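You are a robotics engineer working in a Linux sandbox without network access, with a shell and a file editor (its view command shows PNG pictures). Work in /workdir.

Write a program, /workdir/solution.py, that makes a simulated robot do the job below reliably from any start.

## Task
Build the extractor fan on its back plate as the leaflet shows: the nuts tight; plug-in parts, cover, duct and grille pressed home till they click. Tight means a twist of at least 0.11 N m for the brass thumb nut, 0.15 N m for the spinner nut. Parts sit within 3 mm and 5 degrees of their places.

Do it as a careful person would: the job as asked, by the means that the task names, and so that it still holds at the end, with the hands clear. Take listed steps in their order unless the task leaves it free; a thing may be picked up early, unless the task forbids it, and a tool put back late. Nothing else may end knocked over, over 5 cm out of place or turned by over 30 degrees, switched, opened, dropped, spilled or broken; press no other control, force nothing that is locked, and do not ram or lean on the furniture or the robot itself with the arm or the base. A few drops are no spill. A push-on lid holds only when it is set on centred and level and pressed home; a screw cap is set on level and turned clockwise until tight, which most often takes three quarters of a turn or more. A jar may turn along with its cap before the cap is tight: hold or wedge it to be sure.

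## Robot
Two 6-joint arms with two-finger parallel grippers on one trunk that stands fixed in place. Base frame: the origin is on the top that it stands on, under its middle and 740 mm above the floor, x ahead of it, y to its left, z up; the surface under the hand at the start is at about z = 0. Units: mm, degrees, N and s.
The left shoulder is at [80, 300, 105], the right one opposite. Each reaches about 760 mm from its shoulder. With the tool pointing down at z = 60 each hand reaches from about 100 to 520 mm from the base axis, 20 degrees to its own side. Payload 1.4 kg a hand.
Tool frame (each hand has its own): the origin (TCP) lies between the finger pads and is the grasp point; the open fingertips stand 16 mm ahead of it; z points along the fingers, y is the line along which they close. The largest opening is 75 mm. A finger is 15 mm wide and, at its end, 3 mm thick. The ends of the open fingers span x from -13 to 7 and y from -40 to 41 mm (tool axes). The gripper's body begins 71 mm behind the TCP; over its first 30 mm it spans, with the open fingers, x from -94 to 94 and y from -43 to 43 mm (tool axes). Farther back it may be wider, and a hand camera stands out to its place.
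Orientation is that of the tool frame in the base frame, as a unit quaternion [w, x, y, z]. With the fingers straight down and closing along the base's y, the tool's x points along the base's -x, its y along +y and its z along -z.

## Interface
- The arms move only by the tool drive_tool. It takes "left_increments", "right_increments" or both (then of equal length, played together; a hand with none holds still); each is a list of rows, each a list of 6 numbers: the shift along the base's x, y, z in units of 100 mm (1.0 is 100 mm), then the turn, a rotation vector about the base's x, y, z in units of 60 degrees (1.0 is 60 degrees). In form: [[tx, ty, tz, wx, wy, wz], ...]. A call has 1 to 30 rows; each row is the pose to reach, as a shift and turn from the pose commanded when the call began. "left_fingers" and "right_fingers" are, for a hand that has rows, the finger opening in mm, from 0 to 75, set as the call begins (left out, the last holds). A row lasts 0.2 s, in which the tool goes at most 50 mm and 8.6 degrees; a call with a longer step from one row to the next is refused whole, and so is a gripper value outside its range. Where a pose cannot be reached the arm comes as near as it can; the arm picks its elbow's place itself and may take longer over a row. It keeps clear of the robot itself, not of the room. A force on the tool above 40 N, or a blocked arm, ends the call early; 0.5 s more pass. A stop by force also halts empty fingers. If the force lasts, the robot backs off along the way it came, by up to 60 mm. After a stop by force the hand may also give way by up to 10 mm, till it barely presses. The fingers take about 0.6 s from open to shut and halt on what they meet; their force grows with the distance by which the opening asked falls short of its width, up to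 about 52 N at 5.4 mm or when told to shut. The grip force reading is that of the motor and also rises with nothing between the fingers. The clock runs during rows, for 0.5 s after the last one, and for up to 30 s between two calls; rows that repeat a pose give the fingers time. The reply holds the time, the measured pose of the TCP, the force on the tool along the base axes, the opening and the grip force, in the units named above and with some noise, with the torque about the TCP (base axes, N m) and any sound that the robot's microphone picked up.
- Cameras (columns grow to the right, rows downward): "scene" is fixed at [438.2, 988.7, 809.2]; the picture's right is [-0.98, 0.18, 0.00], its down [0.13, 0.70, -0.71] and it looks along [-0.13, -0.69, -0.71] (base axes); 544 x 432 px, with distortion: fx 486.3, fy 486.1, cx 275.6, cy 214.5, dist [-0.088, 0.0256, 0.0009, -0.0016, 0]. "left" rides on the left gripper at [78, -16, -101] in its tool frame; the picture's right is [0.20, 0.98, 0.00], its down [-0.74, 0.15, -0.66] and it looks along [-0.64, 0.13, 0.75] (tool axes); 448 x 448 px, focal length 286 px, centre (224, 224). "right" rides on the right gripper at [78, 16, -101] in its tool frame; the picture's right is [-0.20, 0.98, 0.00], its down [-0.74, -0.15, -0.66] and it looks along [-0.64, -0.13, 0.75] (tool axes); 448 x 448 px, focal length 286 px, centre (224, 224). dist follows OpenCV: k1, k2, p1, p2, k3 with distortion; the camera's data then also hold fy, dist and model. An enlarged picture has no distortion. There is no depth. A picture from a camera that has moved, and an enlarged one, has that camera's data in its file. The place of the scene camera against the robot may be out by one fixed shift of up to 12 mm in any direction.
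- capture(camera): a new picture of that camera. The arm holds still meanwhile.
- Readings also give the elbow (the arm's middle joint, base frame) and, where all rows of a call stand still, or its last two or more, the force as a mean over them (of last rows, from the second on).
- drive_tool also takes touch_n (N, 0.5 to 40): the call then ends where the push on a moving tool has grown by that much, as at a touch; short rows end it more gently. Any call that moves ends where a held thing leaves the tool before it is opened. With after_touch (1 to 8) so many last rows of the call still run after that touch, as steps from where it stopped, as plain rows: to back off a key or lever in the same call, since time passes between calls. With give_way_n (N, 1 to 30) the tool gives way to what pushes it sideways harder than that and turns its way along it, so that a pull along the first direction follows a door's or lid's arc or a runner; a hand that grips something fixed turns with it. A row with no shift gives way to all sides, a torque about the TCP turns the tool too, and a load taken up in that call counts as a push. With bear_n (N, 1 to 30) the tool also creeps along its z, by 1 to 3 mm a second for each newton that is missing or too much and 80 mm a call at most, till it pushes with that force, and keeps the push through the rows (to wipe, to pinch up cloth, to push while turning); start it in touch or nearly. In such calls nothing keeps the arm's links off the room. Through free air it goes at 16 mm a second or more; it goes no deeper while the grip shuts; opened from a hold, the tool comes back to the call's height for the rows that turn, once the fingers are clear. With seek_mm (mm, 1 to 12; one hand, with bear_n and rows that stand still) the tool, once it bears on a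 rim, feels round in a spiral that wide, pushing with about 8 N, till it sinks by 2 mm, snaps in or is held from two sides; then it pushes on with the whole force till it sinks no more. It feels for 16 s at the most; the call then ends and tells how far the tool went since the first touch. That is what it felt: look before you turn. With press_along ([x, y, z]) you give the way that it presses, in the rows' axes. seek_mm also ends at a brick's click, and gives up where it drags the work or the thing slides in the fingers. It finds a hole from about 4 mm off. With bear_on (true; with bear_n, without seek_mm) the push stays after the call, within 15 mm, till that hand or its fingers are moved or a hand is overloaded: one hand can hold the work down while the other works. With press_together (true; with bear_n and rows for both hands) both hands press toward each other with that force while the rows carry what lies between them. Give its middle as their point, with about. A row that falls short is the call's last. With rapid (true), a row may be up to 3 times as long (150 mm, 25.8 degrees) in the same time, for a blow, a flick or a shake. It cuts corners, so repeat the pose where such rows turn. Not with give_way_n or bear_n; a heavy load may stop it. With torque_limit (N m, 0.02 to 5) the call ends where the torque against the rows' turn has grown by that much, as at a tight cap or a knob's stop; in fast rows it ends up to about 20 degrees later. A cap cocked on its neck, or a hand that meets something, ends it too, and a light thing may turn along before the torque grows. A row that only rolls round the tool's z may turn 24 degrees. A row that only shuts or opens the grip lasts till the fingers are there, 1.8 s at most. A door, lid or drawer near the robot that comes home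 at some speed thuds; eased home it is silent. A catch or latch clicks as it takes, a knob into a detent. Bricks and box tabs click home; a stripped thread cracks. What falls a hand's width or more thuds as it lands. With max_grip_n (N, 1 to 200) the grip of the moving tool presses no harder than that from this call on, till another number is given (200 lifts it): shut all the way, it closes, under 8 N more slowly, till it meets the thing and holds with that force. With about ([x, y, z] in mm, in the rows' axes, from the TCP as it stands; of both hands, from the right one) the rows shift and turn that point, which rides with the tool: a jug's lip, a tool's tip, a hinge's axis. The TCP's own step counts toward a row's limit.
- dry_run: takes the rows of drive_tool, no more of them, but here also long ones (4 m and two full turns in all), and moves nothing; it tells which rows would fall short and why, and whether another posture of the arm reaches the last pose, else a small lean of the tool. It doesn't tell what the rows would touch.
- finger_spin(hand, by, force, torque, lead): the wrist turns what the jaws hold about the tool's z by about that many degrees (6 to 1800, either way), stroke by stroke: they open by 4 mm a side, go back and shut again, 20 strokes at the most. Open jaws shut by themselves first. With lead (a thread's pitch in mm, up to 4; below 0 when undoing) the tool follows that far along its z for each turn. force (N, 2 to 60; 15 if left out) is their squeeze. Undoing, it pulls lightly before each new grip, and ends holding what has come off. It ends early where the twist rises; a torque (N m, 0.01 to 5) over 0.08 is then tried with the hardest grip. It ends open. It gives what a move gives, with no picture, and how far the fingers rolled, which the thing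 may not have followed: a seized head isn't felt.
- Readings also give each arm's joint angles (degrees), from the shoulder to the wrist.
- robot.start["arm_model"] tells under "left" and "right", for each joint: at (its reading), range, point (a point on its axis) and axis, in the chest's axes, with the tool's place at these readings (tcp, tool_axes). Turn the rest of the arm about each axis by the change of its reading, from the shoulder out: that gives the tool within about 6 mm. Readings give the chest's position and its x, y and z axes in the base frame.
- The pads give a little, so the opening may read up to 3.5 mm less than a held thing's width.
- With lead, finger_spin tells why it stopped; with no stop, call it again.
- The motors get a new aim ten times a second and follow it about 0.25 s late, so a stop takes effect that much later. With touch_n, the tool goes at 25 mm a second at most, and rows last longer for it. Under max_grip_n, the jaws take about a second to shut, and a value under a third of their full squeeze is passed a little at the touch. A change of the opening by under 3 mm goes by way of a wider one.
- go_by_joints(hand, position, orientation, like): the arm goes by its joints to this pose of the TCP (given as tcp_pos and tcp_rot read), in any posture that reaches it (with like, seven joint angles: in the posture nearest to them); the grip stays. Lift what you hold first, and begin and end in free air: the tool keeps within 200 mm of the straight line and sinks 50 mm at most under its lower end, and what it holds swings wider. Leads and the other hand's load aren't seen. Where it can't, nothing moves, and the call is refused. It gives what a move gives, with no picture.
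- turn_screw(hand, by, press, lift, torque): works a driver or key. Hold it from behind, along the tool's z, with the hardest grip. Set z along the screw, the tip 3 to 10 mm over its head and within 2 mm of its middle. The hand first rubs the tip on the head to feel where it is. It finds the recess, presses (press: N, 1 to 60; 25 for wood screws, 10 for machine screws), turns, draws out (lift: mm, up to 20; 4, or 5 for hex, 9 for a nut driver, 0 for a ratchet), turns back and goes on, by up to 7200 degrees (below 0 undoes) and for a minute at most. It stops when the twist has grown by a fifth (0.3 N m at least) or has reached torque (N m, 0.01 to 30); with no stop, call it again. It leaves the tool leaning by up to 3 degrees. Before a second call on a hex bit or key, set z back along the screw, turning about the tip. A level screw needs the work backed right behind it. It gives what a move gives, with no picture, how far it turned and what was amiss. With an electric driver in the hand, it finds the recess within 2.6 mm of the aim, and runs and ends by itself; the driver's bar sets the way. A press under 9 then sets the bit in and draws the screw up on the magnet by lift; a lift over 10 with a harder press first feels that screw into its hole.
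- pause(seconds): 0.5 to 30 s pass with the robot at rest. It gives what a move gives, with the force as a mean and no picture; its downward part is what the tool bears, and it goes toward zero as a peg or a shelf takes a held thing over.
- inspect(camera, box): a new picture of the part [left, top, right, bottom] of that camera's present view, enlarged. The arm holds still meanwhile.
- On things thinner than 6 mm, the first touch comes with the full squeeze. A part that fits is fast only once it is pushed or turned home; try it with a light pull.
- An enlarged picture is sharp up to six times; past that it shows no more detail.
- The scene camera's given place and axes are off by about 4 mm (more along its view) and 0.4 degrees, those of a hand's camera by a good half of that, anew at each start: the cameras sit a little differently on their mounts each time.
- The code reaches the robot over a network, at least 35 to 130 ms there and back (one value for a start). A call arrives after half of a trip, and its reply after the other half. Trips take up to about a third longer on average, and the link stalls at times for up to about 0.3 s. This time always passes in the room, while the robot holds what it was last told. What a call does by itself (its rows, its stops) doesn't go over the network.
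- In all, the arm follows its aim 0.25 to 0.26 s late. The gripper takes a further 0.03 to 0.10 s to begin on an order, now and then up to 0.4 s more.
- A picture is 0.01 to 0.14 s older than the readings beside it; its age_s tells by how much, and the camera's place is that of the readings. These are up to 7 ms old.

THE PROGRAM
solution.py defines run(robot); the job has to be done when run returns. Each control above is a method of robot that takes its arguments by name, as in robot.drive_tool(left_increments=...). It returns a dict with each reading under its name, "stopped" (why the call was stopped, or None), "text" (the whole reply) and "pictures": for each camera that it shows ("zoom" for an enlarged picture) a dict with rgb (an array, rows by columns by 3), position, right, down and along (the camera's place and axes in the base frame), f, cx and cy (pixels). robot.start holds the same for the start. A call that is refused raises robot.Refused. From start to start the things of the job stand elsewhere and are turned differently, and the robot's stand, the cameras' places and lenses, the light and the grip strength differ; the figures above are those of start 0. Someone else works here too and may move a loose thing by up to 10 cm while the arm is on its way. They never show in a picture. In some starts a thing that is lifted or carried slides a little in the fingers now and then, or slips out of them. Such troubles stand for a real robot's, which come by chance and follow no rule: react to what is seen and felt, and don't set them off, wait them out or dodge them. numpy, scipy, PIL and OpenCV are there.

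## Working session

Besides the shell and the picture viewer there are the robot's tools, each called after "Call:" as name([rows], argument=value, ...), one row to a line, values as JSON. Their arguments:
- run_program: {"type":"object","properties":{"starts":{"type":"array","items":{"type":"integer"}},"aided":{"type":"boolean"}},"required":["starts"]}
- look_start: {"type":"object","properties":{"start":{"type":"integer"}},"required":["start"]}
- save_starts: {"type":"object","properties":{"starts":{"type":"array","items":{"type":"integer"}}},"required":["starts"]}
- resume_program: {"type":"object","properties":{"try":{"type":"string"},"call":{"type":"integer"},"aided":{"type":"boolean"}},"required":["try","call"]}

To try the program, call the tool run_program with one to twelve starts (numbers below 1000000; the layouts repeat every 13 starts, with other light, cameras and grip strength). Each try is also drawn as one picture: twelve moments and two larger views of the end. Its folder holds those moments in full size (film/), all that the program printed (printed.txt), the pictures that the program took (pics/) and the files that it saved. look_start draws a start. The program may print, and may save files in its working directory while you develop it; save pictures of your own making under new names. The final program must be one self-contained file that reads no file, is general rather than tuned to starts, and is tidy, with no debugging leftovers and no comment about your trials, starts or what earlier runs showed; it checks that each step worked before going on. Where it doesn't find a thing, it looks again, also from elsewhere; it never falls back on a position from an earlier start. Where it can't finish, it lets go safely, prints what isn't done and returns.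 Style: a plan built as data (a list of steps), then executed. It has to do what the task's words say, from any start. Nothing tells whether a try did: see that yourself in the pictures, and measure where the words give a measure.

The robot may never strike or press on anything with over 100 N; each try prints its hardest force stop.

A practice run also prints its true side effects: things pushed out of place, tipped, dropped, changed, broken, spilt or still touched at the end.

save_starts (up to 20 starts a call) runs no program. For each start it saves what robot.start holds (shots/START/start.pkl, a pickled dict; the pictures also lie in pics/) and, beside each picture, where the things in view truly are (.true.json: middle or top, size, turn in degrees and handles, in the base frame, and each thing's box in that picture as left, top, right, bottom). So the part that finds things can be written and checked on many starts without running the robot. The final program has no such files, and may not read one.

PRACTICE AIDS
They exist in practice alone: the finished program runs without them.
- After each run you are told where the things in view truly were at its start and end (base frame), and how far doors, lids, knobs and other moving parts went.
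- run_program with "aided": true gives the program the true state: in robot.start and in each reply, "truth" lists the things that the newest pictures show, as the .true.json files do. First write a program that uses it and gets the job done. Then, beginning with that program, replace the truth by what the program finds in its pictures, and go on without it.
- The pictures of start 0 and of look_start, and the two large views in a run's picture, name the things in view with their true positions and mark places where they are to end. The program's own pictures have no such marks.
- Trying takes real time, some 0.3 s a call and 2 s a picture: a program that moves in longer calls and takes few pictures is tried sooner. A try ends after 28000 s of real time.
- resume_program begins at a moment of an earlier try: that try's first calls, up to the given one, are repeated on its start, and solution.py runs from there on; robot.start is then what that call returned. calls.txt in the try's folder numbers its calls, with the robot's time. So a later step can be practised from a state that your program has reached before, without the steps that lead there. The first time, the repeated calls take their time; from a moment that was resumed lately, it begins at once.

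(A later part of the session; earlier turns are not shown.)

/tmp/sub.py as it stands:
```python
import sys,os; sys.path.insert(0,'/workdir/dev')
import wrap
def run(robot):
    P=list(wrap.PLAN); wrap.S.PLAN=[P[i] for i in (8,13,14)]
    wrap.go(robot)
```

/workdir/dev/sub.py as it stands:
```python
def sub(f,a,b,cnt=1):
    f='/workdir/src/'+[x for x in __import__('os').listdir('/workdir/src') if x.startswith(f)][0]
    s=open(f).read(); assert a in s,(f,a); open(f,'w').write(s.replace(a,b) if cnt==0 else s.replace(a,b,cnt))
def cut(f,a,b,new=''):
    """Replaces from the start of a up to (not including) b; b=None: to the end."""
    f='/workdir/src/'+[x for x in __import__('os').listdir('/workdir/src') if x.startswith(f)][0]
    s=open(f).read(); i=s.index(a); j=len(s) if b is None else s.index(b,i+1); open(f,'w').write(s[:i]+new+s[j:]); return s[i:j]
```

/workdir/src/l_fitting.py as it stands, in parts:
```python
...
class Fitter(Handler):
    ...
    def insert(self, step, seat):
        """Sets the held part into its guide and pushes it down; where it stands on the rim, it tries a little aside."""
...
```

```bash
cd /workdir; for r in 044_start38 044_start45 044_start47 050_start54; do echo == $r; grep SURVEY runs/$r/log.txt | cut -c1-70; grep -v "    look\|stroke\|| None | \['stops so far" runs/$r/log.txt | grep -B5 -A8 "TROUBLE.*slipped" | cut -c1-230; done
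```

```text
== 044_start38
  178 SURVEY 12 looks 11 sightings; plate [424.3 168.6] -135.0 leaflet
  931   pick left thumb nut [539.  91.] tilt 8 skew 0
  943    loose thumb nut m 0.80 105 moved [ 3.2  1.5  0.6 -0.3  0.1 -0.5] d040
  951     trim 5 pulses, off [-3.1 -0.1 -7.   0.5  1.5  0.7] droop [0.  0.  1.8 0.4 0.  0. ]
  957    held w 16.1 m 0.61 off [ 5.  -0.2 -8.9 -1.8  1.3  0.6] d041
  968   put_down left thumb nut
  975 TROUBLE Trouble('the thumb nut has slipped out of the fingers') ['install', 'fetch', 'bring_near', 'put_down', 'travel', 'check_move', 'check_hold']
  975 PRINT Trying again: the thumb nut has slipped out of the fingers.
  975 STEP 6 thumb nut
  979     notice pic 90 + thumb nut(202,58|0.83) -
  979   pick left thumb nut [202.  58.] tilt -15 skew 0
  984    loose thumb nut m 0.90 134 moved [ 0.2  1.9  1.6 -0.2 -0.1  0.8] d042
  990     trim 3 pulses, off [-0.2 -0.5  1.8  0.2  0.  -0.1]
  996    held w 15.2 m 0.76 off [-1.9 -0.9 -1.6  0.2 -1.7  0. ] d043
  998       reply left w 0.2 [228.3  70.8 146.8] F [2.9, -4.2, 2.7] | stopped in row 8 (left hand): the held thing left the tool; the commanded pose is now the measured one | ['stopped in row 8 (left hand): the held thing left the
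 1000 TROUBLE Trouble('the thumb nut has slipped out of the fingers') ['install', 'approach', 'travel', 'check_move', 'check_hold']
 1000 PRINT Trying again: the thumb nut has slipped out of the fingers.
 1000 STEP 6 thumb nut
 1004     notice pic 94 + thumb nut(212,69|0.34) -
 1004    loose thumb nut m 0.29 120 moved [ 1.2 -1.  -0.9  0.   0.  -8.4] d044
 1043     notice pic 101 + impeller(291,-57|0.75) - impeller(315,-68|0.71)
 1098       reply right w 10.1 [ 491.3 -289.   168.6] F [4.6, 0.1, 3.0] | stopped in row 27 (right hand): the arm was blocked (forearm on something outside); the commanded pose is now the measured one | ['the right forearm leant o
 1099 TROUBLE Trouble('the right arm was stopped: stopped in row 27 (right hand): the arm was blocked (forearm on something outside); the commanded pose is now the measured one') ['install', 'fetch', 'find', 'search', 'look_around
 1099 PRINT Trying again: the right arm was stopped: stopped in row 27 (right hand): the arm was blocked (forearm on something outside); the commanded pose is now the measured one.
== 044_start45
  157 SURVEY 12 looks 11 sightings; plate [378.7 223.6] -89.9 leaflet 
 1078   pick left damp sensor [157. -15.] tilt 0 skew 0
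 1083    loose damp sensor m 0.98 73 moved [-0.2  0.7 -0.8  0.   0.2  0.3] d044
 1090     trim 3 pulses, off [ 0.3 -0.3  1.5 -0.2 -0.1  0.1]
 1096    held w 17.4 m 1.00 off [-0.6  0.2 -1.1  0.1 -0.1 -0.2] d045
 1101       reply left w 0.2 [337.6 125.8  63.5] F [0.3, -0.1, 0.7] | stopped in row 20 (left hand): the held thing left the tool; the commanded pose is now the measured one | ['stopped in row 20 (left hand): the held thing left t
 1103 TROUBLE Trouble('the damp sensor has slipped out of the fingers') ['install', 'approach', 'travel', 'check_move', 'check_hold']
 1103 PRINT Trying again: the damp sensor has slipped out of the fingers.
 1104 STEP 7 damp sensor
 1108     notice pic 96 + damp sensor(377,-25|0.85) -
 1108   pick left damp sensor [377. -25.] tilt 0 skew 0
 1121    loose damp sensor m 1.00 75 moved [-0.7  1.6 -1.7  0.   0.1  0. ] d046
 1126     trim 2 pulses, off [-0.3 -0.2  2.1  0.1  0.2  0. ]
 1132    held w 18.8 m 0.99 off [-0.2  0.4  1.1  0.2  0.4 -0.1] d047
 1138    sight m 0.92 739 jump [-1.6  1.1 -0.5] held 0.97 rel [-3.1  0.8 17.7] lean [-0.1  0. ] yaw 0.1 d048
== 044_start47
  176 SURVEY 12 looks 11 sightings; plate [380.5 221.7] -90.0 leaflet 
  340    loose motor m 0.59 549 moved [-0.4  1.  -3.2  0.2  0.2  0.1] d019
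  359     trim 14 pulses, off [ 0.7 -0.5  3.9  0.  -0.2 -0.5] droop [ 0.   0.   0.6 -0.6  0.   0. ]
  365    WATCH m 0.53 best 0.53 moved [0. 0. 0. 0. 0. 0.] d020
  365    held w 40.6 m 0.53 off [ 3.6 -0.1  2.9 -0.2  1.5 -0.9] d021
  368       reply left w 0.0 [423.9  -7.1 184.7] F [-4.1, 2.4, -3.1] | stopped in row 10 (left hand): the held thing left the tool; the commanded pose is now the measured one | ['stopped in row 10 (left hand): the held thing left 
  370 TROUBLE Trouble('the motor has slipped out of the fingers') ['install', 'approach', 'travel', 'check_move', 'check_hold']
  370 PRINT Trying again: the motor has slipped out of the fingers.
  371 STEP 3 motor
  383     notice pic 55 + - damp sensor(111,658|0.00)
  389     notice pic 56 + motor(406,-148|0.70) -
  396   pick left motor [ 406. -148.] tilt -31 skew 0
  405    loose motor m 0.52 581 moved [ 2.2  2.8 -2.4  0.2  0.2  0.3] d022
  414     trim 5 pulses, off [-0.2  0.3  0.8  0.5 -0.3  0. ]
  420    WATCH m 0.46 best 0.47 moved [0. 0. 0. 0. 0. 0.] d023
== 050_start54
  227 SURVEY 12 looks 11 sightings; plate [389.2 133.4] -134.9 leaflet
  601   pick left motor [460. 359.] tilt 0 skew 0
  607    loose motor m 0.69 658 moved [ 0.6  0.3  0.   0.   0.  -0.2] rise -2.2 up [0. 0. 1.] d054
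  622     trim 10 pulses, off [ 0.9 -0.2  1.6  0.  -0.1  0.3]
  628    held w 41.2 m 0.70 off [-2.1  0.5 -5.5  0.2 -0.9  0.4] d055
  631       reply left w 0.0 [457.3 309.9 150.1] F [-4.8, 0.3, -3.4] | stopped in row 9 (left hand): the held thing left the tool; the commanded pose is now the measured one | ['stopped in row 9 (left hand): the held thing left th
  632 TROUBLE Trouble('the motor has slipped in the fingers, or out of them') ['install', 'approach', 'travel', 'check_move', 'check_hold']
  632 PRINT Trying again: the motor has slipped in the fingers, or out of them.
  633 STEP 3 motor
  637     notice pic 95 + motor(531,349|0.67)up[ 0.   0.9 -0.4] -
  647   pick left motor [531. 349.] tilt -24 skew 0 up [ 0.   0.9 -0.4] -> [ 0.   0.9 -0.4]
  650    loose motor m 0.63 479 moved [ 0.3 -2.8  0.   0.   0.  -0.3] rise -2.8 up [ 0.   0.9 -0.4] d056
  662     trim 2 pulses, off [-0.1  0.   2.5 -0.2 -0.1 -0.1]
  668    WATCH m 0.51 best 0.52 moved [0. 0. 0. 0. 0. 0.] d057
  668    held w 41.1 m 0.51 off [-3.4  0.6 -2.8 -0.1  2.9  0. ] d058
```

```bash
cd /workdir; sed -i 's/        for _ in range(8):\n            try:/X/' src/l_fitting.py; python - <<'E'
import sys; sys.path.insert(0,'dev')
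from sub import sub
sub('l',"""        for _ in range(8):
            try:""","""        for _ in range(12):
            try:""")
E
grep -n "range(12)" src/l_fitting.py; cp /tmp/full.py solution.py; cat solution.py; cat dev/mock.py | head -30; timeout 100 python -c "
import sys; sys.path.insert(0,'/workdir/dev'); import wrap; print('ok')"
```

```text
374:        for _ in range(12):
import sys; sys.path.insert(0,'/workdir/dev')
import wrap
def run(robot):
    wrap.go(robot)
"""Offline stand-in for the robot: kinematics, dead bands, ray-cast pictures. Catches crashes only."""
import sys,json,runpy,os,time; sys.path.insert(0,'/workdir/dev')
import lib,numpy as np,cv2; S=lib.load()
from scipy.spatial.transform import Rotation
NAMES={'motor grommet':'grommet','fan motor':'motor','impeller':'impeller','brass thumb nut':'thumb nut','spinner nut':'spinner nut','motor capacitor':'capacitor','timer module':'timer','damp sensor':'damp sensor','wiring cover':'cover','fan duct':'duct','fan grille':'grille'}
def truth_bodies(truth):
    out=[]
    for t in truth:
        T=S.standing(*t['centre'][:2],t['yaw'])
        if 'leaflet' in t['name']: out.append(S.Body(S.LEAFLET,T))
        elif t['name'] in NAMES: out.append(S.Body(S.MODELS[NAMES[t['name']]],T@S.pose((0,-11*(t['name']=='fan motor'),0))))
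    return out
class Robot:
    class Refused(Exception): pass
    def __init__(s,n,plate=(376,212,-92)):
        rng=np.random.default_rng(n); s.truth=json.load(open(f'/workdir/shots/{n%13}/pics/000_scene.true.json'))['things']
        s.bodies=truth_bodies(s.truth)+[S.Body(S.PLATE,S.standing(*plate)),S.Body(S.MAST,np.eye(4))]+[S.Body(S.ARM_FOOT,S.pose((60,y,0))) for y in(300,-300)]
        s.ch={h:S.Chain(h,S.FLAW_MEAN+rng.normal(size=21)*S.FLAW_SPREAD*.6) for h in('left','right')}; s.id={h:S.Chain(h) for h in s.ch}
        s.q={h:np.array([.6,24.7,76.4,79.1,89.2,.7]) for h in s.ch}; s.cmd={h:s.id[h].tool(s.q[h]) for h in s.ch}; s.w={h:75. for h in s.ch}; s.t=0; s.calls=0
        s.held={h:None for h in s.ch}; s.text=''; s.stop=None; s.plate=S.standing(*plate); s.clicked=set(); s.mz=0.05; s.rng=rng
        s.start=s.reply(); s.start["truth"]=s.truth
    def fingers(s,h,w):
        T=s.ch[h].tool(s.q[h]); tip=S.carry(T,(0,0,12))
        if w==0 and not s.held[h]:
            for b in s.bodies:
                k=[k for k in S.KINDS.values() if k.model is b.model]
                if k and min(S.norm(S.carry(b.T,x.at)-tip) for x in k[0].holds)<11: s.held[h]=(b,S.inverse(T)@b.T,k[0]); s.w[h]=k[0].holds[0].width
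        if w>0 and s.held[h]:
            b,_,k=s.held[h]; s.held[h]=None; rel=S.inverse(s.plate)@b.T
            st=[x for x in S.PLAN if x.kind is k and S.norm(rel[:2,3]-x.at[:2])<5]
ok
```

Call:
run_program(starts=[65,66,67,68,69,70,71,72,73,74,76,77], aided=true)

```text
start 65: the program ran to its end; ended at 1778 s after 949 calls; force stops 0; side effects: none; picture: runs/051_start65/film.png
truly, at the start (base frame, mm): motor grommet middle [252.0, 352.0, 5.0], turned 73.0 degrees; motor grommet middle [400.0, 339.0, 5.0], turned 39.0 degrees; motor grommet middle [610.0, 436.0, 5.0], turned 153.0 degrees; fan motor middle [245.0, 52.0, 39.0], turned 40.0 degrees; brass thumb nut middle [526.0, 67.0, 11.0], turned 112.0 degrees; brass thumb nut middle [150.0, 112.0, 11.0], turned 102.0 degrees; brass thumb nut middle [346.0, 296.0, 11.0], turned 115.0 degrees; motor capacitor middle [82.0, 89.0, 16.0], turned 66.0 degrees; timer module middle [209.0, 194.0, 15.0], turned -62.0 degrees; damp sensor middle [187.0, -57.0, 13.0], turned 21.0 degrees; wiring cover middle [306.0, -297.0, 21.0], turned -86.0 degrees; fan duct middle [641.0, 231.0, 46.0], turned -76.0 degrees; fan grille middle [456.0, 463.0, 12.0], turned -57.0 degrees; fan leaflet middle [657.0, -66.0, 133.0], turned -135.0 degrees
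truly, at the end (base frame, mm): fan motor middle [414.0, 167.0, 59.0], turned 105.0 degrees; impeller middle [424.0, 170.0, 71.0], turned -17.0 degrees; brass thumb nut middle [382.0, 158.0, 42.0], turned -117.0 degrees; brass thumb nut middle [436.0, 212.0, 42.0], turned 105.0 degrees; spinner nut middle [425.0, 170.0, 96.0], turned 169.0 degrees; wiring cover middle [356.0, 102.0, 39.0], turned 45.0 degrees; fan duct middle [424.0, 170.0, 64.0], turned -113.0 degrees; fan grille middle [424.0, 170.0, 116.0], turned -95.0 degrees

start 66: the program ran to its end; ended at 3141 s after 2127 calls; force stops 0; side effects: none; picture: runs/051_start66/film.png
truly, at the start (base frame, mm): motor grommet middle [504.0, 351.0, 5.0], turned -62.0 degrees; motor grommet middle [194.0, 237.0, 5.0], turned -144.0 degrees; fan motor middle [295.0, 32.0, 39.0], turned 56.0 degrees; impeller middle [449.0, 61.0, 15.0], turned -153.0 degrees; brass thumb nut middle [140.0, 279.0, 11.0], turned 92.0 degrees; brass thumb nut middle [373.0, 493.0, 11.0], turned 84.0 degrees; brass thumb nut middle [388.0, 434.0, 11.0], turned -151.0 degrees; spinner nut middle [160.0, 39.0, 10.0], turned -143.0 degrees; motor capacitor middle [485.0, -124.0, 16.0], turned 84.0 degrees; timer module middle [346.0, 135.0, 15.0], turned -75.0 degrees; damp sensor middle [158.0, -53.0, 13.0], turned 153.0 degrees; wiring cover middle [651.0, -29.0, 21.0], turned 16.0 degrees; fan duct middle [460.0, 530.0, 46.0], turned -90.0 degrees; fan grille middle [178.0, 555.0, 12.0], turned 131.0 degrees; fan leaflet middle [718.0, 271.0, 133.0], turned -92.0 degrees
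truly, at the end (base frame, mm): fan motor middle [375.0, 330.0, 59.0], turned 30.0 degrees; impeller middle [380.0, 320.0, 71.0], turned 95.0 degrees; brass thumb nut middle [358.0, 282.0, 42.0], turned -114.0 degrees; brass thumb nut middle [358.0, 358.0, 42.0], turned 58.0 degrees; spinner nut middle [381.0, 320.0, 96.0], turned -84.0 degrees; wiring cover middle [380.0, 224.0, 39.0], turned 90.0 degrees; fan duct middle [380.0, 320.0, 64.0], turned -73.0 degrees; fan grille middle [380.0, 320.0, 116.0], turned 69.0 degrees
Trying again: the cover does not go in.
Trying again: the cover does not go in.
Trying again: the cover does not go in.
Trying again: the cover does not click home.
Trying again: the cover does not go in.

start 67: the program ran to its end; ended at 1923 s after 1028 calls; force stops 0; side effects: none; picture: runs/051_start67/film.png
truly, at the start (base frame, mm): motor grommet middle [535.0, 90.0, 5.0], turned 42.0 degrees; motor grommet middle [684.0, 339.0, 5.0], turned -63.0 degrees; motor grommet middle [256.0, 236.0, 5.0], turned 84.0 degrees; fan motor middle [132.0, 204.0, 39.0], turned -45.0 degrees; impeller middle [301.0, -105.0, 15.0], turned -54.0 degrees; brass thumb nut middle [268.0, 6.0, 11.0], turned 104.0 degrees; brass thumb nut middle [462.0, 256.0, 11.0], turned -103.0 degrees; brass thumb nut middle [235.0, -15.0, 11.0], turned 99.0 degrees; spinner nut middle [252.0, 176.0, 10.0], turned 94.0 degrees; motor capacitor middle [76.0, 16.0, 16.0], turned -148.0 degrees; timer module middle [131.0, -64.0, 15.0], turned -139.0 degrees; damp sensor middle [159.0, -118.0, 13.0], turned -116.0 degrees; wiring cover middle [273.0, -254.0, 21.0], turned 24.0 degrees; fan duct middle [602.0, 219.0, 46.0], turned -132.0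 degrees; fan grille middle [327.0, 446.0, 12.0], turned -84.0 degrees; fan leaflet middle [597.0, -116.0, 133.0], turned -131.0 degrees
truly, at the end (base frame, mm): motor grommet middle [401.0, 177.0, 23.0], turned 78.0 degrees; fan motor middle [392.0, 146.0, 59.0], turned -15.0 degrees; impeller middle [389.0, 135.0, 71.0], turned -17.0 degrees; brass thumb nut middle [420.0, 103.0, 42.0], turned 113.0 degrees; brass thumb nut middle [346.0, 123.0, 42.0], turned -120.0 degrees; brass thumb nut middle [400.0, 177.0, 42.0], turned 113.0 degrees; spinner nut middle [389.0, 135.0, 96.0], turned 87.0 degrees; wiring cover middle [321.0, 66.0, 39.0], turned -135.0 degrees; fan duct middle [389.0, 134.0, 64.0], turned -163.0 degrees; fan grille middle [389.0, 134.0, 116.0], turned -124.0 degrees; fan leaflet middle [597.0, -116.0, 133.0], turned -131.0 degrees
Trying again: the left arm has no clear way.
Trying again: the grille is not where it was.

start 68: the program ran to its end; ended at 2113 s after 1150 calls; force stops 0; side effects: none; picture: runs/051_start68/film.png
truly, at the start (base frame, mm): motor grommet middle [234.0, 251.0, 5.0], turned 10.0 degrees; motor grommet middle [102.0, 124.0, 5.0], turned -98.0 degrees; motor grommet middle [332.0, 276.0, 5.0], turned 122.0 degrees; fan motor middle [206.0, 86.0, 39.0], turned -119.0 degrees; impeller middle [204.0, -340.0, 15.0], turned 154.0 degrees; brass thumb nut middle [314.0, 237.0, 11.0], turned -44.0 degrees; brass thumb nut middle [487.0, 191.0, 11.0], turned 138.0 degrees; brass thumb nut middle [590.0, -5.0, 11.0], turned 2.0 degrees; spinner nut middle [499.0, -54.0, 10.0], turned -75.0 degrees; motor capacitor middle [13.0, -109.0, 16.0], turned 167.0 degrees; timer module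 middle [103.0, -10.0, 15.0], turned 12.0 degrees; damp sensor middle [123.0, -81.0, 13.0], turned 7.0 degrees; wiring cover middle [312.0, -72.0, 21.0], turned 69.0 degrees; fan duct middle [639.0, 209.0, 46.0], turned -50.0 degrees; fan grille middle [510.0, 377.0, 12.0], turned 91.0 degrees; fan leaflet middle [587.0, -204.0, 133.0], turned -131.0 degrees
truly, at the end (base frame, mm): fan motor middle [427.0, 110.0, 59.0], turned -15.0 degrees; impeller middle [424.0, 100.0, 71.0], turned -16.0 degrees; brass thumb nut middle [436.0, 141.0, 42.0], turned 63.0 degrees; spinner nut middle [424.0, 100.0, 96.0], turned -45.0 degrees; wiring cover middle [356.0, 31.0, 39.0], turned 45.0 degrees; fan duct middle [424.0, 99.0, 64.0], turned -82.0 degrees; fan grille middle [424.0, 99.0, 116.0], turned 53.0 degrees; fan leaflet middle [587.0, -204.0, 133.0], turned -131.0 degrees
Trying again: the grommet is not where it was.
Trying again: the thumb nut has slipped in the fingers, or out of them.
Trying again: the thumb nut has slipped in the fingers, or out of them.

start 69: the program ran to its end; ended at 1909 s after 975 calls; force stops 0; side effects: none; picture: runs/051_start69/film.png
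truly, at the start (base frame, mm): motor grommet middle [271.0, 340.0, 5.0], turned 106.0 degrees; motor grommet middle [439.0, 341.0, 5.0], turned 10.0 degrees; motor grommet middle [379.0, 416.0, 5.0], turned 18.0 degrees; fan motor middle [120.0, -8.0, 39.0], turned 154.0 degrees; impeller middle [459.0, -1.0, 15.0], turned 180.0 degrees; brass thumb nut middle [278.0, -38.0, 11.0], turned 77.0 degrees; brass thumb nut middle [280.0, -176.0, 11.0], turned 101.0 degrees; brass thumb nut middle [101.0, 134.0, 11.0], turned -10.0 degrees; spinner nut middle [345.0, -160.0, 10.0], turned 105.0 degrees; motor capacitor middle [280.0, 68.0, 16.0], turned 81.0 degrees; timer module middle [517.0, 86.0, 15.0], turned -21.0 degrees; damp sensor middle [633.0, -142.0, 13.0], turned -95.0 degrees; wiring cover middle [452.0, -134.0, 21.0], turned -93.0 degrees; fan duct middle [488.0, 490.0, 46.0], turned -9.0 degrees; fan grille middle [219.0, 571.0, 12.0], turned 62.0 degrees; fan leaflet middle [711.0, 186.0, 133.0], turned -89.0 degrees
truly, at the end (base frame, mm): fan motor middle [392.0, 220.0, 59.0], turned -90.0 degrees; impeller middle [380.0, 221.0, 71.0], turned -147.0 degrees; brass thumb nut middle [358.0, 182.0, 42.0], turned 166.0 degrees; brass thumb nut middle [358.0, 258.0, 42.0], turned -39.0 degrees; spinner nut middle [381.0, 220.0, 96.0], turned -169.0 degrees; wiring cover middle [380.0, 124.0, 39.0], turned 90.0 degrees; fan duct middle [380.0, 220.0, 64.0], turned -15.0 degrees; fan grille middle [380.0, 220.0, 116.0], turned -11.0 degrees
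Trying again: the damp sensor needs another grip.

start 70: the program ran to its end; ended at 1961 s after 999 calls; force stops 0; side effects: none; picture: runs/051_start70/film.png
truly, at the start (base frame, mm): motor grommet middle [189.0, 42.0, 5.0], turned 41.0 degrees; motor grommet middle [207.0, 285.0, 5.0], turned 48.0 degrees; motor grommet middle [240.0, 136.0, 5.0], turned -29.0 degrees; fan motor middle [310.0, -127.0, 39.0], turned 47.0 degrees; impeller middle [468.0, -141.0, 15.0], turned -76.0 degrees; brass thumb nut middle [122.0, -52.0, 11.0], turned 3.0 degrees; brass thumb nut middle [536.0, 159.0, 11.0], turned -56.0 degrees; brass thumb nut middle [177.0, -49.0, 11.0], turned -22.0 degrees; spinner nut middle [104.0, 73.0, 10.0], turned 154.0 degrees; motor capacitor middle [274.0, -216.0, 16.0], turned -171.0 degrees; timer module middle [253.0, -6.0, 15.0], turned 46.0 degrees; damp sensor middle [479.0, -294.0, 13.0], turned -10.0 degrees; wiring cover middle [653.0, -79.0, 21.0], turned 99.0 degrees; fan duct middle [467.0, 339.0, 46.0], turned 44.0 degrees; fan grille middle [258.0, 439.0, 12.0], turned 7.0 degrees; fan leaflet middle [714.0, 187.0, 133.0], turned -88.0 degrees
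truly, at the end (base frame, mm): fan motor middle [375.0, 129.0, 59.0], turned 30.0 degrees; impeller middle [380.0, 120.0, 71.0], turned -91.0 degrees; brass thumb nut middle [358.0, 82.0, 42.0], turned -98.0 degrees; brass thumb nut middle [358.0, 158.0, 42.0], turned -24.0 degrees; spinner nut middle [380.0, 120.0, 96.0], turned -169.0 degrees; wiring cover middle [380.0, 24.0, 39.0], turned -90.0 degrees; fan duct middle [380.0, 120.0, 64.0], turned 18.0 degrees; fan grille middle [380.0, 120.0, 116.0], turned -55.0 degrees
Trying again: the grommet is not where it was.
Trying again: no hand can grip the grommet.
Trying again: no hand can grip the grommet.
Trying again: no hand can grip the grommet.
Trying again: no hand can grip the grommet.
Trying again: no hand can grip the grommet.
Trying again: no hand can grip the grommet.
SKIPPED grommet

start 71: the program ran to its end; ended at 1843 s after 915 calls; force stops 0; side effects: none; picture: runs/051_start71/film.png
truly, at the start (base frame, mm): motor grommet middle [278.0, 73.0, 5.0], turned -43.0 degrees; motor grommet middle [458.0, 551.0, 5.0], turned 62.0 degrees; motor grommet middle [321.0, 37.0, 5.0], turned -57.0 degrees; fan motor middle [374.0, -87.0, 39.0], turned 68.0 degrees; impeller middle [510.0, 14.0, 15.0], turned 166.0 degrees; brass thumb nut middle [244.0, 250.0, 11.0], turned 15.0 degrees; brass thumb nut middle [222.0, 107.0, 11.0], turned -133.0 degrees; brass thumb nut middle [540.0, 296.0, 11.0], turned 124.0 degrees; spinner nut middle [229.0, 188.0, 10.0], turned 5.0 degrees; motor capacitor middle [267.0, -203.0, 16.0], turned 115.0 degrees; timer module middle [504.0, 171.0, 15.0], turned -81.0 degrees; damp sensor middle [233.0, -16.0, 13.0], turned 116.0 degrees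; wiring cover middle [534.0, -175.0, 21.0], turned 17.0 degrees; fan duct middle [501.0, 422.0, 46.0], turned -130.0 degrees; fan grille middle [303.0, 425.0, 12.0], turned 76.0 degrees
truly, at the end (base frame, mm): fan motor middle [375.0, 230.0, 59.0], turned 30.0 degrees; impeller middle [381.0, 221.0, 71.0], turned 28.0 degrees; brass thumb nut middle [358.0, 182.0, 42.0], turned -119.0 degrees; brass thumb nut middle [358.0, 258.0, 42.0], turned 53.0 degrees; spinner nut middle [381.0, 221.0, 96.0], turned -8.0 degrees; wiring cover middle [380.0, 124.0, 39.0], turned 90.0 degrees; fan duct middle [380.0, 220.0, 64.0], turned -123.0 degrees; fan grille middle [380.0, 220.0, 116.0], turned 32.0 degrees

start 72: the program ran to its end; ended at 1936 s after 1009 calls; force stops 0; side effects: none; picture: runs/051_start72/film.png
truly, at the start (base frame, mm): motor grommet middle [391.0, 259.0, 5.0], turned 9.0 degrees; motor grommet middle [259.0, 128.0, 5.0], turned 92.0 degrees; motor grommet middle [251.0, 230.0, 5.0], turned -171.0 degrees; fan motor middle [499.0, -43.0, 39.0], turned 46.0 degrees; impeller middle [346.0, -138.0, 15.0], turned 52.0 degrees; brass thumb nut middle [111.0, -29.0, 11.0], turned -100.0 degrees; brass thumb nut middle [305.0, 258.0, 11.0], turned 157.0 degrees; brass thumb nut middle [189.0, 132.0, 11.0], turned 165.0 degrees; spinner nut middle [217.0, 2.0, 10.0], turned 110.0 degrees; motor capacitor middle [149.0, -117.0, 16.0], turned -101.0 degrees; timer module middle [16.0, -136.0, 15.0], turned 108.0 degrees; damp sensor middle [312.0, -309.0, 13.0], turned 175.0 degrees; wiring cover middle [240.0, -68.0, 21.0], turned 133.0 degrees; fan duct middle [665.0, 217.0, 46.0], turned 163.0 degrees; fan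 grille middle [545.0, 432.0, 12.0], turned 158.0 degrees; fan leaflet middle [628.0, -166.0, 133.0], turned -139.0 degrees
truly, at the end (base frame, mm): fan motor middle [413.0, 96.0, 59.0], turned 104.0 degrees; impeller middle [424.0, 99.0, 71.0], turned 102.0 degrees; brass thumb nut middle [436.0, 141.0, 42.0], turned -65.0 degrees; brass thumb nut middle [455.0, 68.0, 42.0], turned 149.0 degrees; spinner nut middle [424.0, 99.0, 96.0], turned 133.0 degrees; wiring cover middle [356.0, 31.0, 39.0], turned -135.0 degrees; fan duct middle [424.0, 99.0, 64.0], turned 68.0 degrees; fan grille middle [424.0, 99.0, 116.0], turned 124.0 degrees; fan leaflet middle [628.0, -166.0, 133.0], turned -139.0 degrees
Trying again: the damp sensor needs another grip.

start 73: the program ran to its end; ended at 2041 s after 1065 calls; force stops 0; side effects: none; picture: runs/051_start73/film.png
truly, at the start (base frame, mm): motor grommet middle [153.0, 194.0, 5.0], turned 126.0 degrees; motor grommet middle [213.0, 164.0, 5.0], turned 26.0 degrees; motor grommet middle [318.0, 400.0, 5.0], turned 150.0 degrees; fan motor middle [386.0, -148.0, 39.0], turned 1.0 degrees; impeller middle [366.0, -18.0, 15.0], turned -2.0 degrees; brass thumb nut middle [299.0, -148.0, 11.0], turned -28.0 degrees; brass thumb nut middle [548.0, 194.0, 11.0], turned 50.0 degrees; brass thumb nut middle [479.0, -62.0, 11.0], turned -153.0 degrees; spinner nut middle [249.0, 247.0, 10.0], turned 176.0 degrees; motor capacitor middle [243.0, -172.0, 16.0], turned -47.0 degrees; timer module middle [648.0, -128.0, 15.0], turned -117.0 degrees; damp sensor middle [527.0, 121.0, 13.0], turned 84.0 degrees; wiring cover middle [451.0, -288.0, 21.0], turned -69.0 degrees; fan duct middle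 [461.0, 449.0, 46.0], turned 15.0 degrees; fan grille middle [178.0, 479.0, 12.0], turned -81.0 degrees; fan leaflet middle [711.0, 171.0, 133.0], turned -92.0 degrees
truly, at the end (base frame, mm): fan motor middle [374.0, 230.0, 59.0], turned 30.0 degrees; impeller middle [379.0, 220.0, 71.0], turned -18.0 degrees; brass thumb nut middle [358.0, 258.0, 42.0], turned -33.0 degrees; spinner nut middle [380.0, 221.0, 96.0], turned 143.0 degrees; wiring cover middle [380.0, 124.0, 39.0], turned 90.0 degrees; fan duct middle [380.0, 220.0, 64.0], turned -1.0 degrees; fan grille middle [380.0, 220.0, 116.0], turned -158.0 degrees
Trying again: the timer needs another grip.

start 74: the program ran to its end; ended at 1672 s after 875 calls; force stops 0; side effects: none; picture: runs/051_start74/film.png
truly, at the start (base frame, mm): motor grommet middle [422.0, 301.0, 5.0], turned 180.0 degrees; motor grommet middle [533.0, 183.0, 5.0], turned 163.0 degrees; motor grommet middle [173.0, -4.0, 5.0], turned -51.0 degrees; fan motor middle [347.0, 349.0, 39.0], turned 109.0 degrees; impeller middle [363.0, -139.0, 15.0], turned 71.0 degrees; brass thumb nut middle [307.0, 178.0, 11.0], turned -27.0 degrees; brass thumb nut middle [397.0, 250.0, 11.0], turned 116.0 degrees; brass thumb nut middle [217.0, -10.0, 11.0], turned -74.0 degrees; spinner nut middle [292.0, 231.0, 10.0], turned 161.0 degrees; motor capacitor middle [110.0, 120.0, 16.0], turned 104.0 degrees; timer module middle [290.0, -18.0, 15.0], turned -90.0 degrees; damp sensor middle [220.0, 163.0, 13.0], turned 15.0 degrees; wiring cover middle [140.0, -120.0, 21.0], turned -67.0 degrees; fan duct middle [712.0, 193.0, 46.0], turned -47.0 degrees; fan grille middle [492.0, 429.0, 12.0], turned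 -28.0 degrees; fan leaflet middle [620.0, -186.0, 133.0], turned -137.0 degrees
truly, at the end (base frame, mm): fan motor middle [428.0, 110.0, 59.0], turned -16.0 degrees; impeller middle [424.0, 99.0, 71.0], turned 104.0 degrees; brass thumb nut middle [436.0, 141.0, 42.0], turned 78.0 degrees; spinner nut middle [424.0, 99.0, 96.0], turned 129.0 degrees; wiring cover middle [356.0, 31.0, 39.0], turned -135.0 degrees; fan duct middle [424.0, 99.0, 64.0], turned -42.0 degrees; fan grille middle [424.0, 99.0, 116.0], turned -77.0 degrees; fan leaflet middle [620.0, -186.0, 133.0], turned -137.0 degrees

start 76: the program ran to its end; ended at 1759 s after 911 calls; force stops 0; side effects: none; picture: runs/051_start76/film.png
truly, at the start (base frame, mm): motor grommet middle [266.0, 40.0, 5.0], turned 42.0 degrees; motor grommet middle [260.0, 199.0, 5.0], turned -137.0 degrees; fan motor middle [542.0, 137.0, 39.0], turned 3.0 degrees; impeller middle [368.0, -105.0, 15.0], turned -117.0 degrees; brass thumb nut middle [206.0, 66.0, 11.0], turned 152.0 degrees; brass thumb nut middle [149.0, 211.0, 11.0], turned 172.0 degrees; brass thumb nut middle [206.0, 209.0, 11.0], turned -104.0 degrees; spinner nut middle [308.0, -288.0, 10.0], turned -77.0 degrees; motor capacitor middle [246.0, -92.0, 16.0], turned -148.0 degrees; timer module middle [199.0, -46.0, 15.0], turned 30.0 degrees; damp sensor middle [120.0, 9.0, 13.0], turned -72.0 degrees; wiring cover middle [521.0, -200.0, 21.0], turned -64.0 degrees; fan duct middle [430.0, 442.0, 46.0], turned 101.0 degrees; fan grille middle [189.0, 542.0, 12.0], turned 53.0 degrees; fan leaflet middle [716.0, 203.0, 133.0], turned -90.0 degrees
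truly, at the end (base frame, mm): impeller middle [380.0, 221.0, 71.0], turned -91.0 degrees; brass thumb nut middle [358.0, 258.0, 42.0], turned 49.0 degrees; spinner nut middle [380.0, 221.0, 96.0], turned 43.0 degrees; wiring cover middle [380.0, 124.0, 39.0], turned 90.0 degrees; fan duct middle [380.0, 220.0, 64.0], turned 74.0 degrees; fan grille middle [380.0, 220.0, 116.0], turned -13.0 degrees
Trying again: the grommet is not where it was.

start 77: the program ran to its end; ended at 1855 s after 994 calls; force stops 0; side effects: none; picture: runs/051_start77/film.png
truly, at the start (base frame, mm): motor grommet middle [386.0, 330.0, 5.0], turned -52.0 degrees; motor grommet middle [140.0, -33.0, 5.0], turned 22.0 degrees; fan motor middle [230.0, 85.0, 39.0], turned -128.0 degrees; impeller middle [313.0, -66.0, 15.0], turned 36.0 degrees; brass thumb nut middle [175.0, 140.0, 11.0], turned 78.0 degrees; brass thumb nut middle [533.0, 99.0, 11.0], turned -141.0 degrees; brass thumb nut middle [510.0, 278.0, 11.0], turned 36.0 degrees; spinner nut middle [376.0, 432.0, 10.0], turned -110.0 degrees; motor capacitor middle [468.0, -7.0, 16.0], turned 174.0 degrees; timer module middle [97.0, -113.0, 15.0], turned -46.0 degrees; damp sensor middle [98.0, 27.0, 13.0], turned -119.0 degrees; wiring cover middle [173.0, -185.0, 21.0], turned -54.0 degrees; fan duct middle [718.0, 274.0, 46.0], turned -150.0 degrees; fan grille middle [606.0, 440.0, 12.0], turned -18.0 degrees; fan leaflet middle [600.0, -76.0, 133.0], turned -134.0 degrees
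truly, at the end (base frame, mm): fan motor middle [432.0, 162.0, 59.0], turned -136.0 degrees; impeller middle [424.0, 170.0, 71.0], turned -76.0 degrees; brass thumb nut middle [436.0, 212.0, 42.0], turned -161.0 degrees; spinner nut middle [424.0, 170.0, 96.0], turned -167.0 degrees; wiring cover middle [356.0, 102.0, 39.0], turned 45.0 degrees; fan duct middle [424.0, 170.0, 64.0], turned -144.0 degrees; fan grille middle [424.0, 170.0, 116.0], turned -57.0 degrees; fan leaflet middle [600.0, -76.0, 133.0], turned -134.0 degrees
Trying again: the fingers have no good hold on the duct.
Trying again: the duct needs another grip.
```

```bash
cd /workdir; cp -r src backup/src_051; head -80 runs/051_start70/log.txt | grep -v "stroke" | cut -c1-250 | awk '/SURVEY/{p=1} p' | head -70
```

```text
  177 SURVEY 12 looks 11 sightings; plate [379.3 120.1] -89.8 leaflet (array([713.1, 189.8]), np.float64(-87.1)) capa(275,-218|0.79) cove(658,-78|0.64) damp(478,-291|0.65) duct(467,340|0.89) gril(256,441|0.89) grom(239,135|0.93) grom(188,42|0.90) gro
  177 STEP 0 grommet
  182   pick left grommet [239. 135.] tilt -8 skew 0
  193    loose grommet m 1.00 71 moved [-0.7  0.8  0.   0.   0.   0. ] rise 0.5 up [0. 0. 1.] d001
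  193     look left pic 15 [156. 189. 131.]
  199     trim 3 pulses, off [ 1.1 -0.4  1.6  0.2 -0.1  0.3]
  205    held w 14.0 m 1.00 off [-1.7  0.  -2.2  0.2 -1.9  0.4] d002
  210    sight m 0.91 978 jump [ 0.2  1.4 -0.6] held 1.00 rel [-4.1 -2.  33.3] lean [0.  0.2] yaw -0.9 d003
  212    sight m 0.92 942 jump [-0.1 -0.5  0.5] held 1.00 rel [-0.5 -0.8 29.8] lean [0.  0.2] yaw -0.5 d004
  216     trim 3 pulses, off [ 0.4 -0.3  4.5 -0.1  0.   0. ]
  216    sight m 0.92 912 jump [-0.8 -1.2 -0.3] held 1.00 rel [ 1.4 -0.4 29.8] lean [0.1 0.2] yaw -0.3 d005
  230     trim 14 pulses, off [-0.2  0.2  4.1  0.1 -0.8 -0.1] droop [0.3 0.  0.  0.  0.  0. ]
  234    push to 17 3.0 N -> rel [ 0.6  0.2 11. ] F [1.1, -0.6, 3.0] catches 0 w 13.9
  236    push to 0.0 3.0 N -> rel [-0.7  0.6 -0.4] F [5.8, -2.6, 9.3] catches 0 w 13.9
  242    sight m 0.93 972 jump [0.5 0.5 0.4] d006
  242    fitted? grommet m 0.98 129 off [-0.6 -0.5  0.   0.1  0.   0. ] sd [0.2 0.2 0.4 0.5 0.5 3. ]
  242 PRINT Fitted: grommet
  245 STEP 1 grommet
  245   pick left grommet [188.  42.] tilt 0 skew 0
  251    loose grommet m 0.96 68 moved [-2.1  0.7  0.   0.   0.   0. ] rise 0.1 up [0. 0. 1.] d007
  251     look left pic 26 [126.  96. 140.]
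  254     trim 0 pulses, off [ 0.  -0.3  2.4  0.2  0.1  0. ]
  260    held w 14.5 m 1.00 off [-0.7 -0.1 -0.6  0.2 -1.4  0. ] d008
  264    sight m 0.87 920 jump [-0.6  1.1 -0.5] held 1.00 rel [ 0.8 -0.3 35.1] lean [ 0.3 -0.1] yaw 0.3 d009
  266    sight m 0.88 841 jump [ 0.2 -0.2  0.3] held 0.98 rel [ 0.1 -0.2 28.6] lean [0.2 0.1] yaw 0.2 d010
  270     trim 3 pulses, off [ 0.7 -0.5  5.7 -0.7 -0.8  0. ]
  270    sight m 0.87 904 jump [ 0.   0.1 -0.1] held 0.99 rel [ 0.9 -0.4 30.8] lean [-1.   0.3] yaw 0.3 d011
  270     trim 0 pulses, off [ 0.7 -0.6  5.8 -0.6 -0.9  0. ]
  274    push to 17 3.0 N -> rel [ 0.1 -1.2 11.4] F [1.2, 1.0, 1.9] catches 0 w 14.5
  276    push to 0.0 3.0 N -> rel [-0.1 -0.8 -0.5] F [1.5, -1.2, 8.0] catches 0 w 14.5
  282    sight m 0.91 776 jump [-0.4 -0.2  0.4] d012
  282    fitted? grommet m 0.96 119 off [ 0.3  0.   0.1  0.  -0.1  0. ] sd [0.2 0.1 0.5 0.5 0.5 3. ]
  282 PRINT Fitted: grommet
  282 STEP 2 grommet
  282   pick left grommet [205. 285.] tilt 0 skew 0
  291    loose grommet m 0.00 52 moved [-3.6 15.4  0.   0.   0.   0. ] rise 5.5 up [0. 0. 1.] d013
  291     look left pic 37 [146. 232. 140.]
  291     notice pic 37 + grommet(120,313|0.84) - grommet(205,285|0.00)
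  291 TROUBLE Trouble('the grommet is not where it was') ['install', 'fetch', 'pick', 'reach_for']
  291 PRINT Trying again: the grommet is not where it was.
  291 STEP 2 grommet
  298 TROUBLE Trouble('no hand can grip the grommet') ['install', 'fetch', 'bring_near']
  298 PRINT Trying again: no hand can grip the grommet.
  298 STEP 2 grommet
  308     look left pic 38 [237. 176. 269.]
  317 TROUBLE Trouble('no hand can grip the grommet') ['install', 'fetch', 'bring_near']
  317 PRINT Trying again: no hand can grip the grommet.
  317 STEP 2 grommet
  332     look right pic 39 [250. 105. 219.]
  343 TROUBLE Trouble('no hand can grip the grommet') ['install', 'fetch', 'bring_near']
  343 PRINT Trying again: no hand can grip the grommet.
  343 STEP 2 grommet
  361     look right pic 40 [241.  70. 247.]
  372 TROUBLE Trouble('no hand can grip the grommet') ['install', 'fetch', 'bring_near']
  372 PRINT Trying again: no hand can grip the grommet.
  372 STEP 2 grommet
  382     look left pic 41 [151. 103. 268.]
  391 TROUBLE Trouble('no hand can grip the grommet') ['install', 'fetch', 'bring_near']
  391 PRINT Trying again: no hand can grip the grommet.
  391 STEP 2 grommet
```

```bash
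cd /workdir; grep -v "    look\|stroke" runs/051_start66/log.txt | awk '/STEP 10/{p=1} /STEP 11/{p=0} p' | grep "pick\|held w\|push to 0 4 \|TROUBLE\|put at\|snap\|push to 0 12" | cut -c1-140 | head -90
```

```text
 1459   pick left cover [654. -28.] tilt -56 skew 24
 1485    held w 43.3 m 0.60 off [-2.   0.   6.3 -1.3  5.4 -0.7] d069
 1511    put at [381. 542.] up [0. 0. 1.] [([377.0, 540.0, 21.0], 122.0, 0)]
 1511   pick left cover [381. 542.] tilt 0 skew 0
 1530    held w 43.3 m 0.97 off [-0.8  0.4 -2.3 -0.5 -0.5 -0.1] d071
 1551    push to 0 4 N -> rel [ 0.  -0.5  3.5] F [-1.2, 0.7, 9.1] catches 0 w 43.3
 1555    push to 0 12 N -> rel [ 0.  -1.1  0.7] F [0.9, 0.8, 14.6] catches 0 w 43.3
 1575    push to 0 4 N -> rel [ 0.4 -0.1  4.1] F [0.5, -0.8, 10.6] catches 0 w 43.2
 1579    push to 0 12 N -> rel [ 0.6 -0.5  1.8] F [1.5, -1.0, 16.7] catches 0 w 43.2
 1596    push to 0 4 N -> rel [ 0.7 -1.3  3.6] F [2.4, -1.6, 12.1] catches 0 w 43.2
 1599    push to 0 12 N -> rel [ 1.3 -2.  -0.4] F [2.8, -0.8, 14.5] catches 0 w 43.2
 1624    push to 0 4 N -> rel [-0.4 -1.1  4. ] F [1.4, -1.0, 11.0] catches 0 w 43.2
 1628    push to 0 12 N -> rel [ 0.6 -1.8  2.1] F [-0.5, -0.6, 17.4] catches 0 w 43.2
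 1648    push to 0 4 N -> rel [ 0.6 -0.6  4.4] F [3.3, -0.1, 10.9] catches 0 w 43.2
 1652    push to 0 12 N -> rel [ 0.7 -1.4  2.2] F [-1.5, -0.5, 15.5] catches 0 w 43.2
 1671    push to 0 4 N -> rel [0.4 1.  3.7] F [-1.7, -0.3, 8.7] catches 0 w 43.2
 1675    push to 0 12 N -> rel [0.5 0.7 2.5] F [-3.9, 0.1, 14.5] catches 0 w 43.2
 1703    push to 0 4 N -> rel [ 0.1 -2.   3.5] F [1.5, -1.6, 10.0] catches 0 w 43.2
 1707    push to 0 12 N -> rel [ 0.5 -2.8  2.1] F [2.0, -0.9, 16.7] catches 0 w 43.2
 1710 TROUBLE Trouble('the cover does not go in') ['install', 'insert']
 1732    put at [380. 541.] up [0. 0. 1.] [([381.0, 540.0, 21.0], 137.0, 0)]
 1732   pick left cover [380. 541.] tilt 0 skew 0
 1748    held w 43.3 m 0.96 off [-1.1  0.4  0.6 -0.2 -0.3  0. ] d112
 1792    push to 0 4 N -> rel [-0.2  1.9  7.4] F [3.3, 0.3, 11.5] catches 0 w 43.3
 1797    push to 0 12 N -> rel [0.1 1.1 4.4] F [1.0, -0.1, 18.3] catches 0 w 43.3
 1827    push to 0 4 N -> rel [0.5 0.3 6.6] F [0.3, -0.2, 10.0] catches 0 w 43.3
 1831    push to 0 12 N -> rel [ 0.1 -0.1  4. ] F [2.4, 0.2, 19.3] catches 0 w 43.3
 1848    push to 0 4 N -> rel [ 0.1 -1.4  5.7] F [4.8, -0.2, 12.4] catches 0 w 43.4
 1852    push to 0 12 N -> rel [ 0.6 -1.1  3.6] F [2.8, -0.4, 18.6] catches 0 w 43.3
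 1867    push to 0 4 N -> rel [-0.1  0.5  2.5] F [0.2, -1.3, 9.8] catches 0 w 43.3
 1871    push to 0 12 N -> rel [0.3 0.  1.2] F [-3.5, 0.1, 15.0] catches 0 w 43.3
 1886    push to 0 4 N -> rel [0.2 0.  5.4] F [2.0, 1.6, 11.8] catches 0 w 43.3
 1890    push to 0 12 N -> rel [ 0.7 -0.2  3.2] F [1.0, 0.1, 18.7] catches 0 w 43.3
 1905    push to 0 4 N -> rel [0.6 1.2 4.7] F [0.9, 0.1, 8.8] catches 0 w 43.3
 1909    push to 0 12 N -> rel [0.6 1.3 3. ] F [0.9, -0.4, 18.0] catches 0 w 43.3
 1926    push to 0 4 N -> rel [ 1.  -2.2  4.1] F [3.9, -1.4, 13.5] catches 0 w 43.3
 1930    push to 0 12 N -> rel [ 1.1 -1.8  3.1] F [3.9, -0.6, 19.7] catches 0 w 43.3
 1933 TROUBLE Trouble('the cover does not go in') ['install', 'insert']
 1955    put at [379. 539.] up [0. 0. 1.] [([380.0, 539.0, 21.0], 136.0, 0)]
 1955   pick left cover [379. 539.] tilt 0 skew 0
 1978    held w 43.2 m 0.95 off [-0.8  0.3 -1.7 -0.2 -0.5 -0.3] d154
 2004    push to 0 4 N -> rel [-0.2 -0.9  3.4] F [-2.6, 1.6, 9.1] catches 0 w 43.2
 2008    push to 0 12 N -> rel [ 0.  -1.   2.4] F [1.5, 1.3, 16.3] catches 0 w 43.2
 2032    push to 0 4 N -> rel [0.8 0.  3.4] F [-3.0, 1.2, 8.7] catches 0 w 43.2
 2035    push to 0 12 N -> rel [ 0.8 -0.3  2.3] F [-1.3, 0.0, 16.7] catches 0 w 43.2
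 2055    push to 0 4 N -> rel [-0.7 -0.4  2.8] F [4.9, -0.3, 10.1] catches 0 w 43.2
 2059    push to 0 12 N -> rel [-1.1 -1.7 -0.3] F [5.2, -1.3, 18.7] catches 0 w 43.2
 2079    push to 0 4 N -> rel [-0.8 -0.4  3.5] F [1.0, -1.2, 10.6] catches 0 w 43.2
 2083    push to 0 12 N -> rel [ 0.  -0.6  1.9] F [-0.3, -0.8, 15.6] catches 0 w 43.2
 2100    push to 0 4 N -> rel [-0.3 -0.2  4.9] F [5.6, -0.6, 11.6] catches 0 w 43.2
 2103    push to 0 12 N -> rel [ 0.1 -0.2  3.3] F [3.5, -1.3, 18.5] catches 0 w 43.2
 2130    push to 0 4 N -> rel [-0.3  1.2  3.6] F [-0.2, -0.6, 10.9] catches 0 w 43.2
 2134    push to 0 12 N -> rel [0.3 0.7 1.9] F [-1.9, -1.5, 17.3] catches 0 w 43.2
 2150    push to 0 4 N -> rel [-0.7 -2.3  4.5] F [6.6, -0.7, 13.2] catches 0 w 43.2
 2154    push to 0 12 N -> rel [ 0.  -2.5  0.4] F [2.1, -0.8, 16.4] catches 0 w 43.2
 2158 TROUBLE Trouble('the cover does not go in') ['install', 'insert']
 2183    put at [378. 540.] up [0. 0. 1.] [([376.0, 539.0, 21.0], 136.0, 0)]
 2183   pick left cover [378. 540.] tilt 0 skew 0
 2203    held w 43.1 m 0.96 off [-1.4  0.4 -1.4 -0.4 -0.5 -0.1] d193
 2221    push to 0 4 N -> rel [ 0.2 -0.3  3.3] F [-0.4, -0.2, 8.7] catches 0 w 43.1
 2225    push to 0 12 N -> rel [ 0.5 -0.6  2.3] F [0.5, 0.4, 18.3] catches 0 w 43.1
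 2238    push to 0 4 N -> rel [0.4 0.2 3.5] F [-1.1, -0.4, 9.5] catches 0 w 43.1
 2241    push to 0 12 N -> rel [ 0.7 -0.1  2.5] F [-0.3, -0.9, 16.1] catches 0 w 43.1
 2258    push to 0 4 N -> rel [-1.  -1.   3.6] F [3.7, -0.1, 10.5] catches 0 w 43.1
 2262    push to 0 12 N -> rel [-0.5 -1.8 -0.2] F [2.8, 0.6, 15.6] catches 0 w 43.1
 2290    push to 0 4 N -> rel [-0.3 -0.8  3.3] F [2.9, -1.5, 10.6] catches 0 w 43.1
 2293    push to 0 12 N -> rel [ 0.1 -0.9  2.1] F [-0.6, -1.6, 15.6] catches 0 w 43.1
 2307    push to 0 4 N -> rel [-0.6  0.2  4.1] F [3.4, 0.1, 11.9] catches 0 w 43.1
 2311    push to 0 12 N -> rel [-0.3  0.3  3.1] F [4.4, -0.3, 18.8] catches 0 w 43.1
 2329    push to 0 4 N -> rel [0.1 1.4 3.3] F [-1.4, -0.5, 7.8] catches 0 w 43.1
 2332    push to 0 12 N -> rel [0.3 0.9 1.9] F [-3.1, 0.0, 15.9] catches 0 w 42.9
 2349    push to 0 4 N -> rel [-0.6 -1.8  3.5] F [3.4, -0.7, 10.9] catches 0 w 42.9
 2353    push to 0 12 N -> rel [-0.1 -1.9 -0.4] F [1.9, 0.7, 14.1] catches 0 w 43.2
 2384 TROUBLE Trouble('the cover does not click home') ['install', 'latch']
 2405    put at [381. 541.] up [0. 0. 1.] [([380.0, 541.0, 21.0], 136.0, 0)]
 2405   pick left cover [381. 541.] tilt 0 skew 0
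 2418    held w 42.9 m 0.98 off [-0.9  0.3  0.4 -0.1 -0.3 -0.3] d239
 2439    push to 0 4 N -> rel [ 0.6 -0.9  3.7] F [3.2, -2.6, 12.1] catches 0 w 42.9
 2443    push to 0 12 N -> rel [ 0.4 -0.8  2.6] F [2.4, -0.3, 18.1] catches 0 w 42.9
 2461    push to 0 4 N -> rel [-0.1  0.1  3.2] F [-2.0, -0.6, 8.9] catches 0 w 42.9
 2464    push to 0 12 N -> rel [ 0.7 -0.3  2.3] F [-0.9, 0.2, 16.1] catches 0 w 42.9
 2482    push to 0 4 N -> rel [-1.2 -1.2  3.8] F [5.0, -0.9, 12.7] catches 0 w 42.9
 2486    push to 0 12 N -> rel [-0.4 -1.1  2.6] F [3.5, -0.8, 18.2] catches 0 w 42.9
 2504    push to 0 4 N -> rel [ 1.  -1.1  3.4] F [1.7, -1.4, 10.4] catches 0 w 42.9
 2508    push to 0 12 N -> rel [ 1.3 -1.3  2.1] F [1.5, 0.6, 17.3] catches 0 w 42.9
 2530    push to 0 4 N -> rel [-0.6 -0.2  3.4] F [0.3, 1.0, 9.5] catches 0 w 42.9
 2533    push to 0 12 N -> rel [ 0.3 -0.1  2.1] F [0.1, 0.0, 16.1] catches 0 w 42.9
 2557    push to 0 4 N -> rel [0.4 1.  3.3] F [-1.1, -1.0, 8.9] catches 0 w 42.9
 2560    push to 0 12 N -> rel [0.3 1.  2.5] F [0.1, -0.2, 17.7] catches 0 w 42.9
 2573    push to 0 4 N -> rel [-0.5 -1.7  3.7] F [6.1, -2.1, 11.8] catches 0 w 42.9
```

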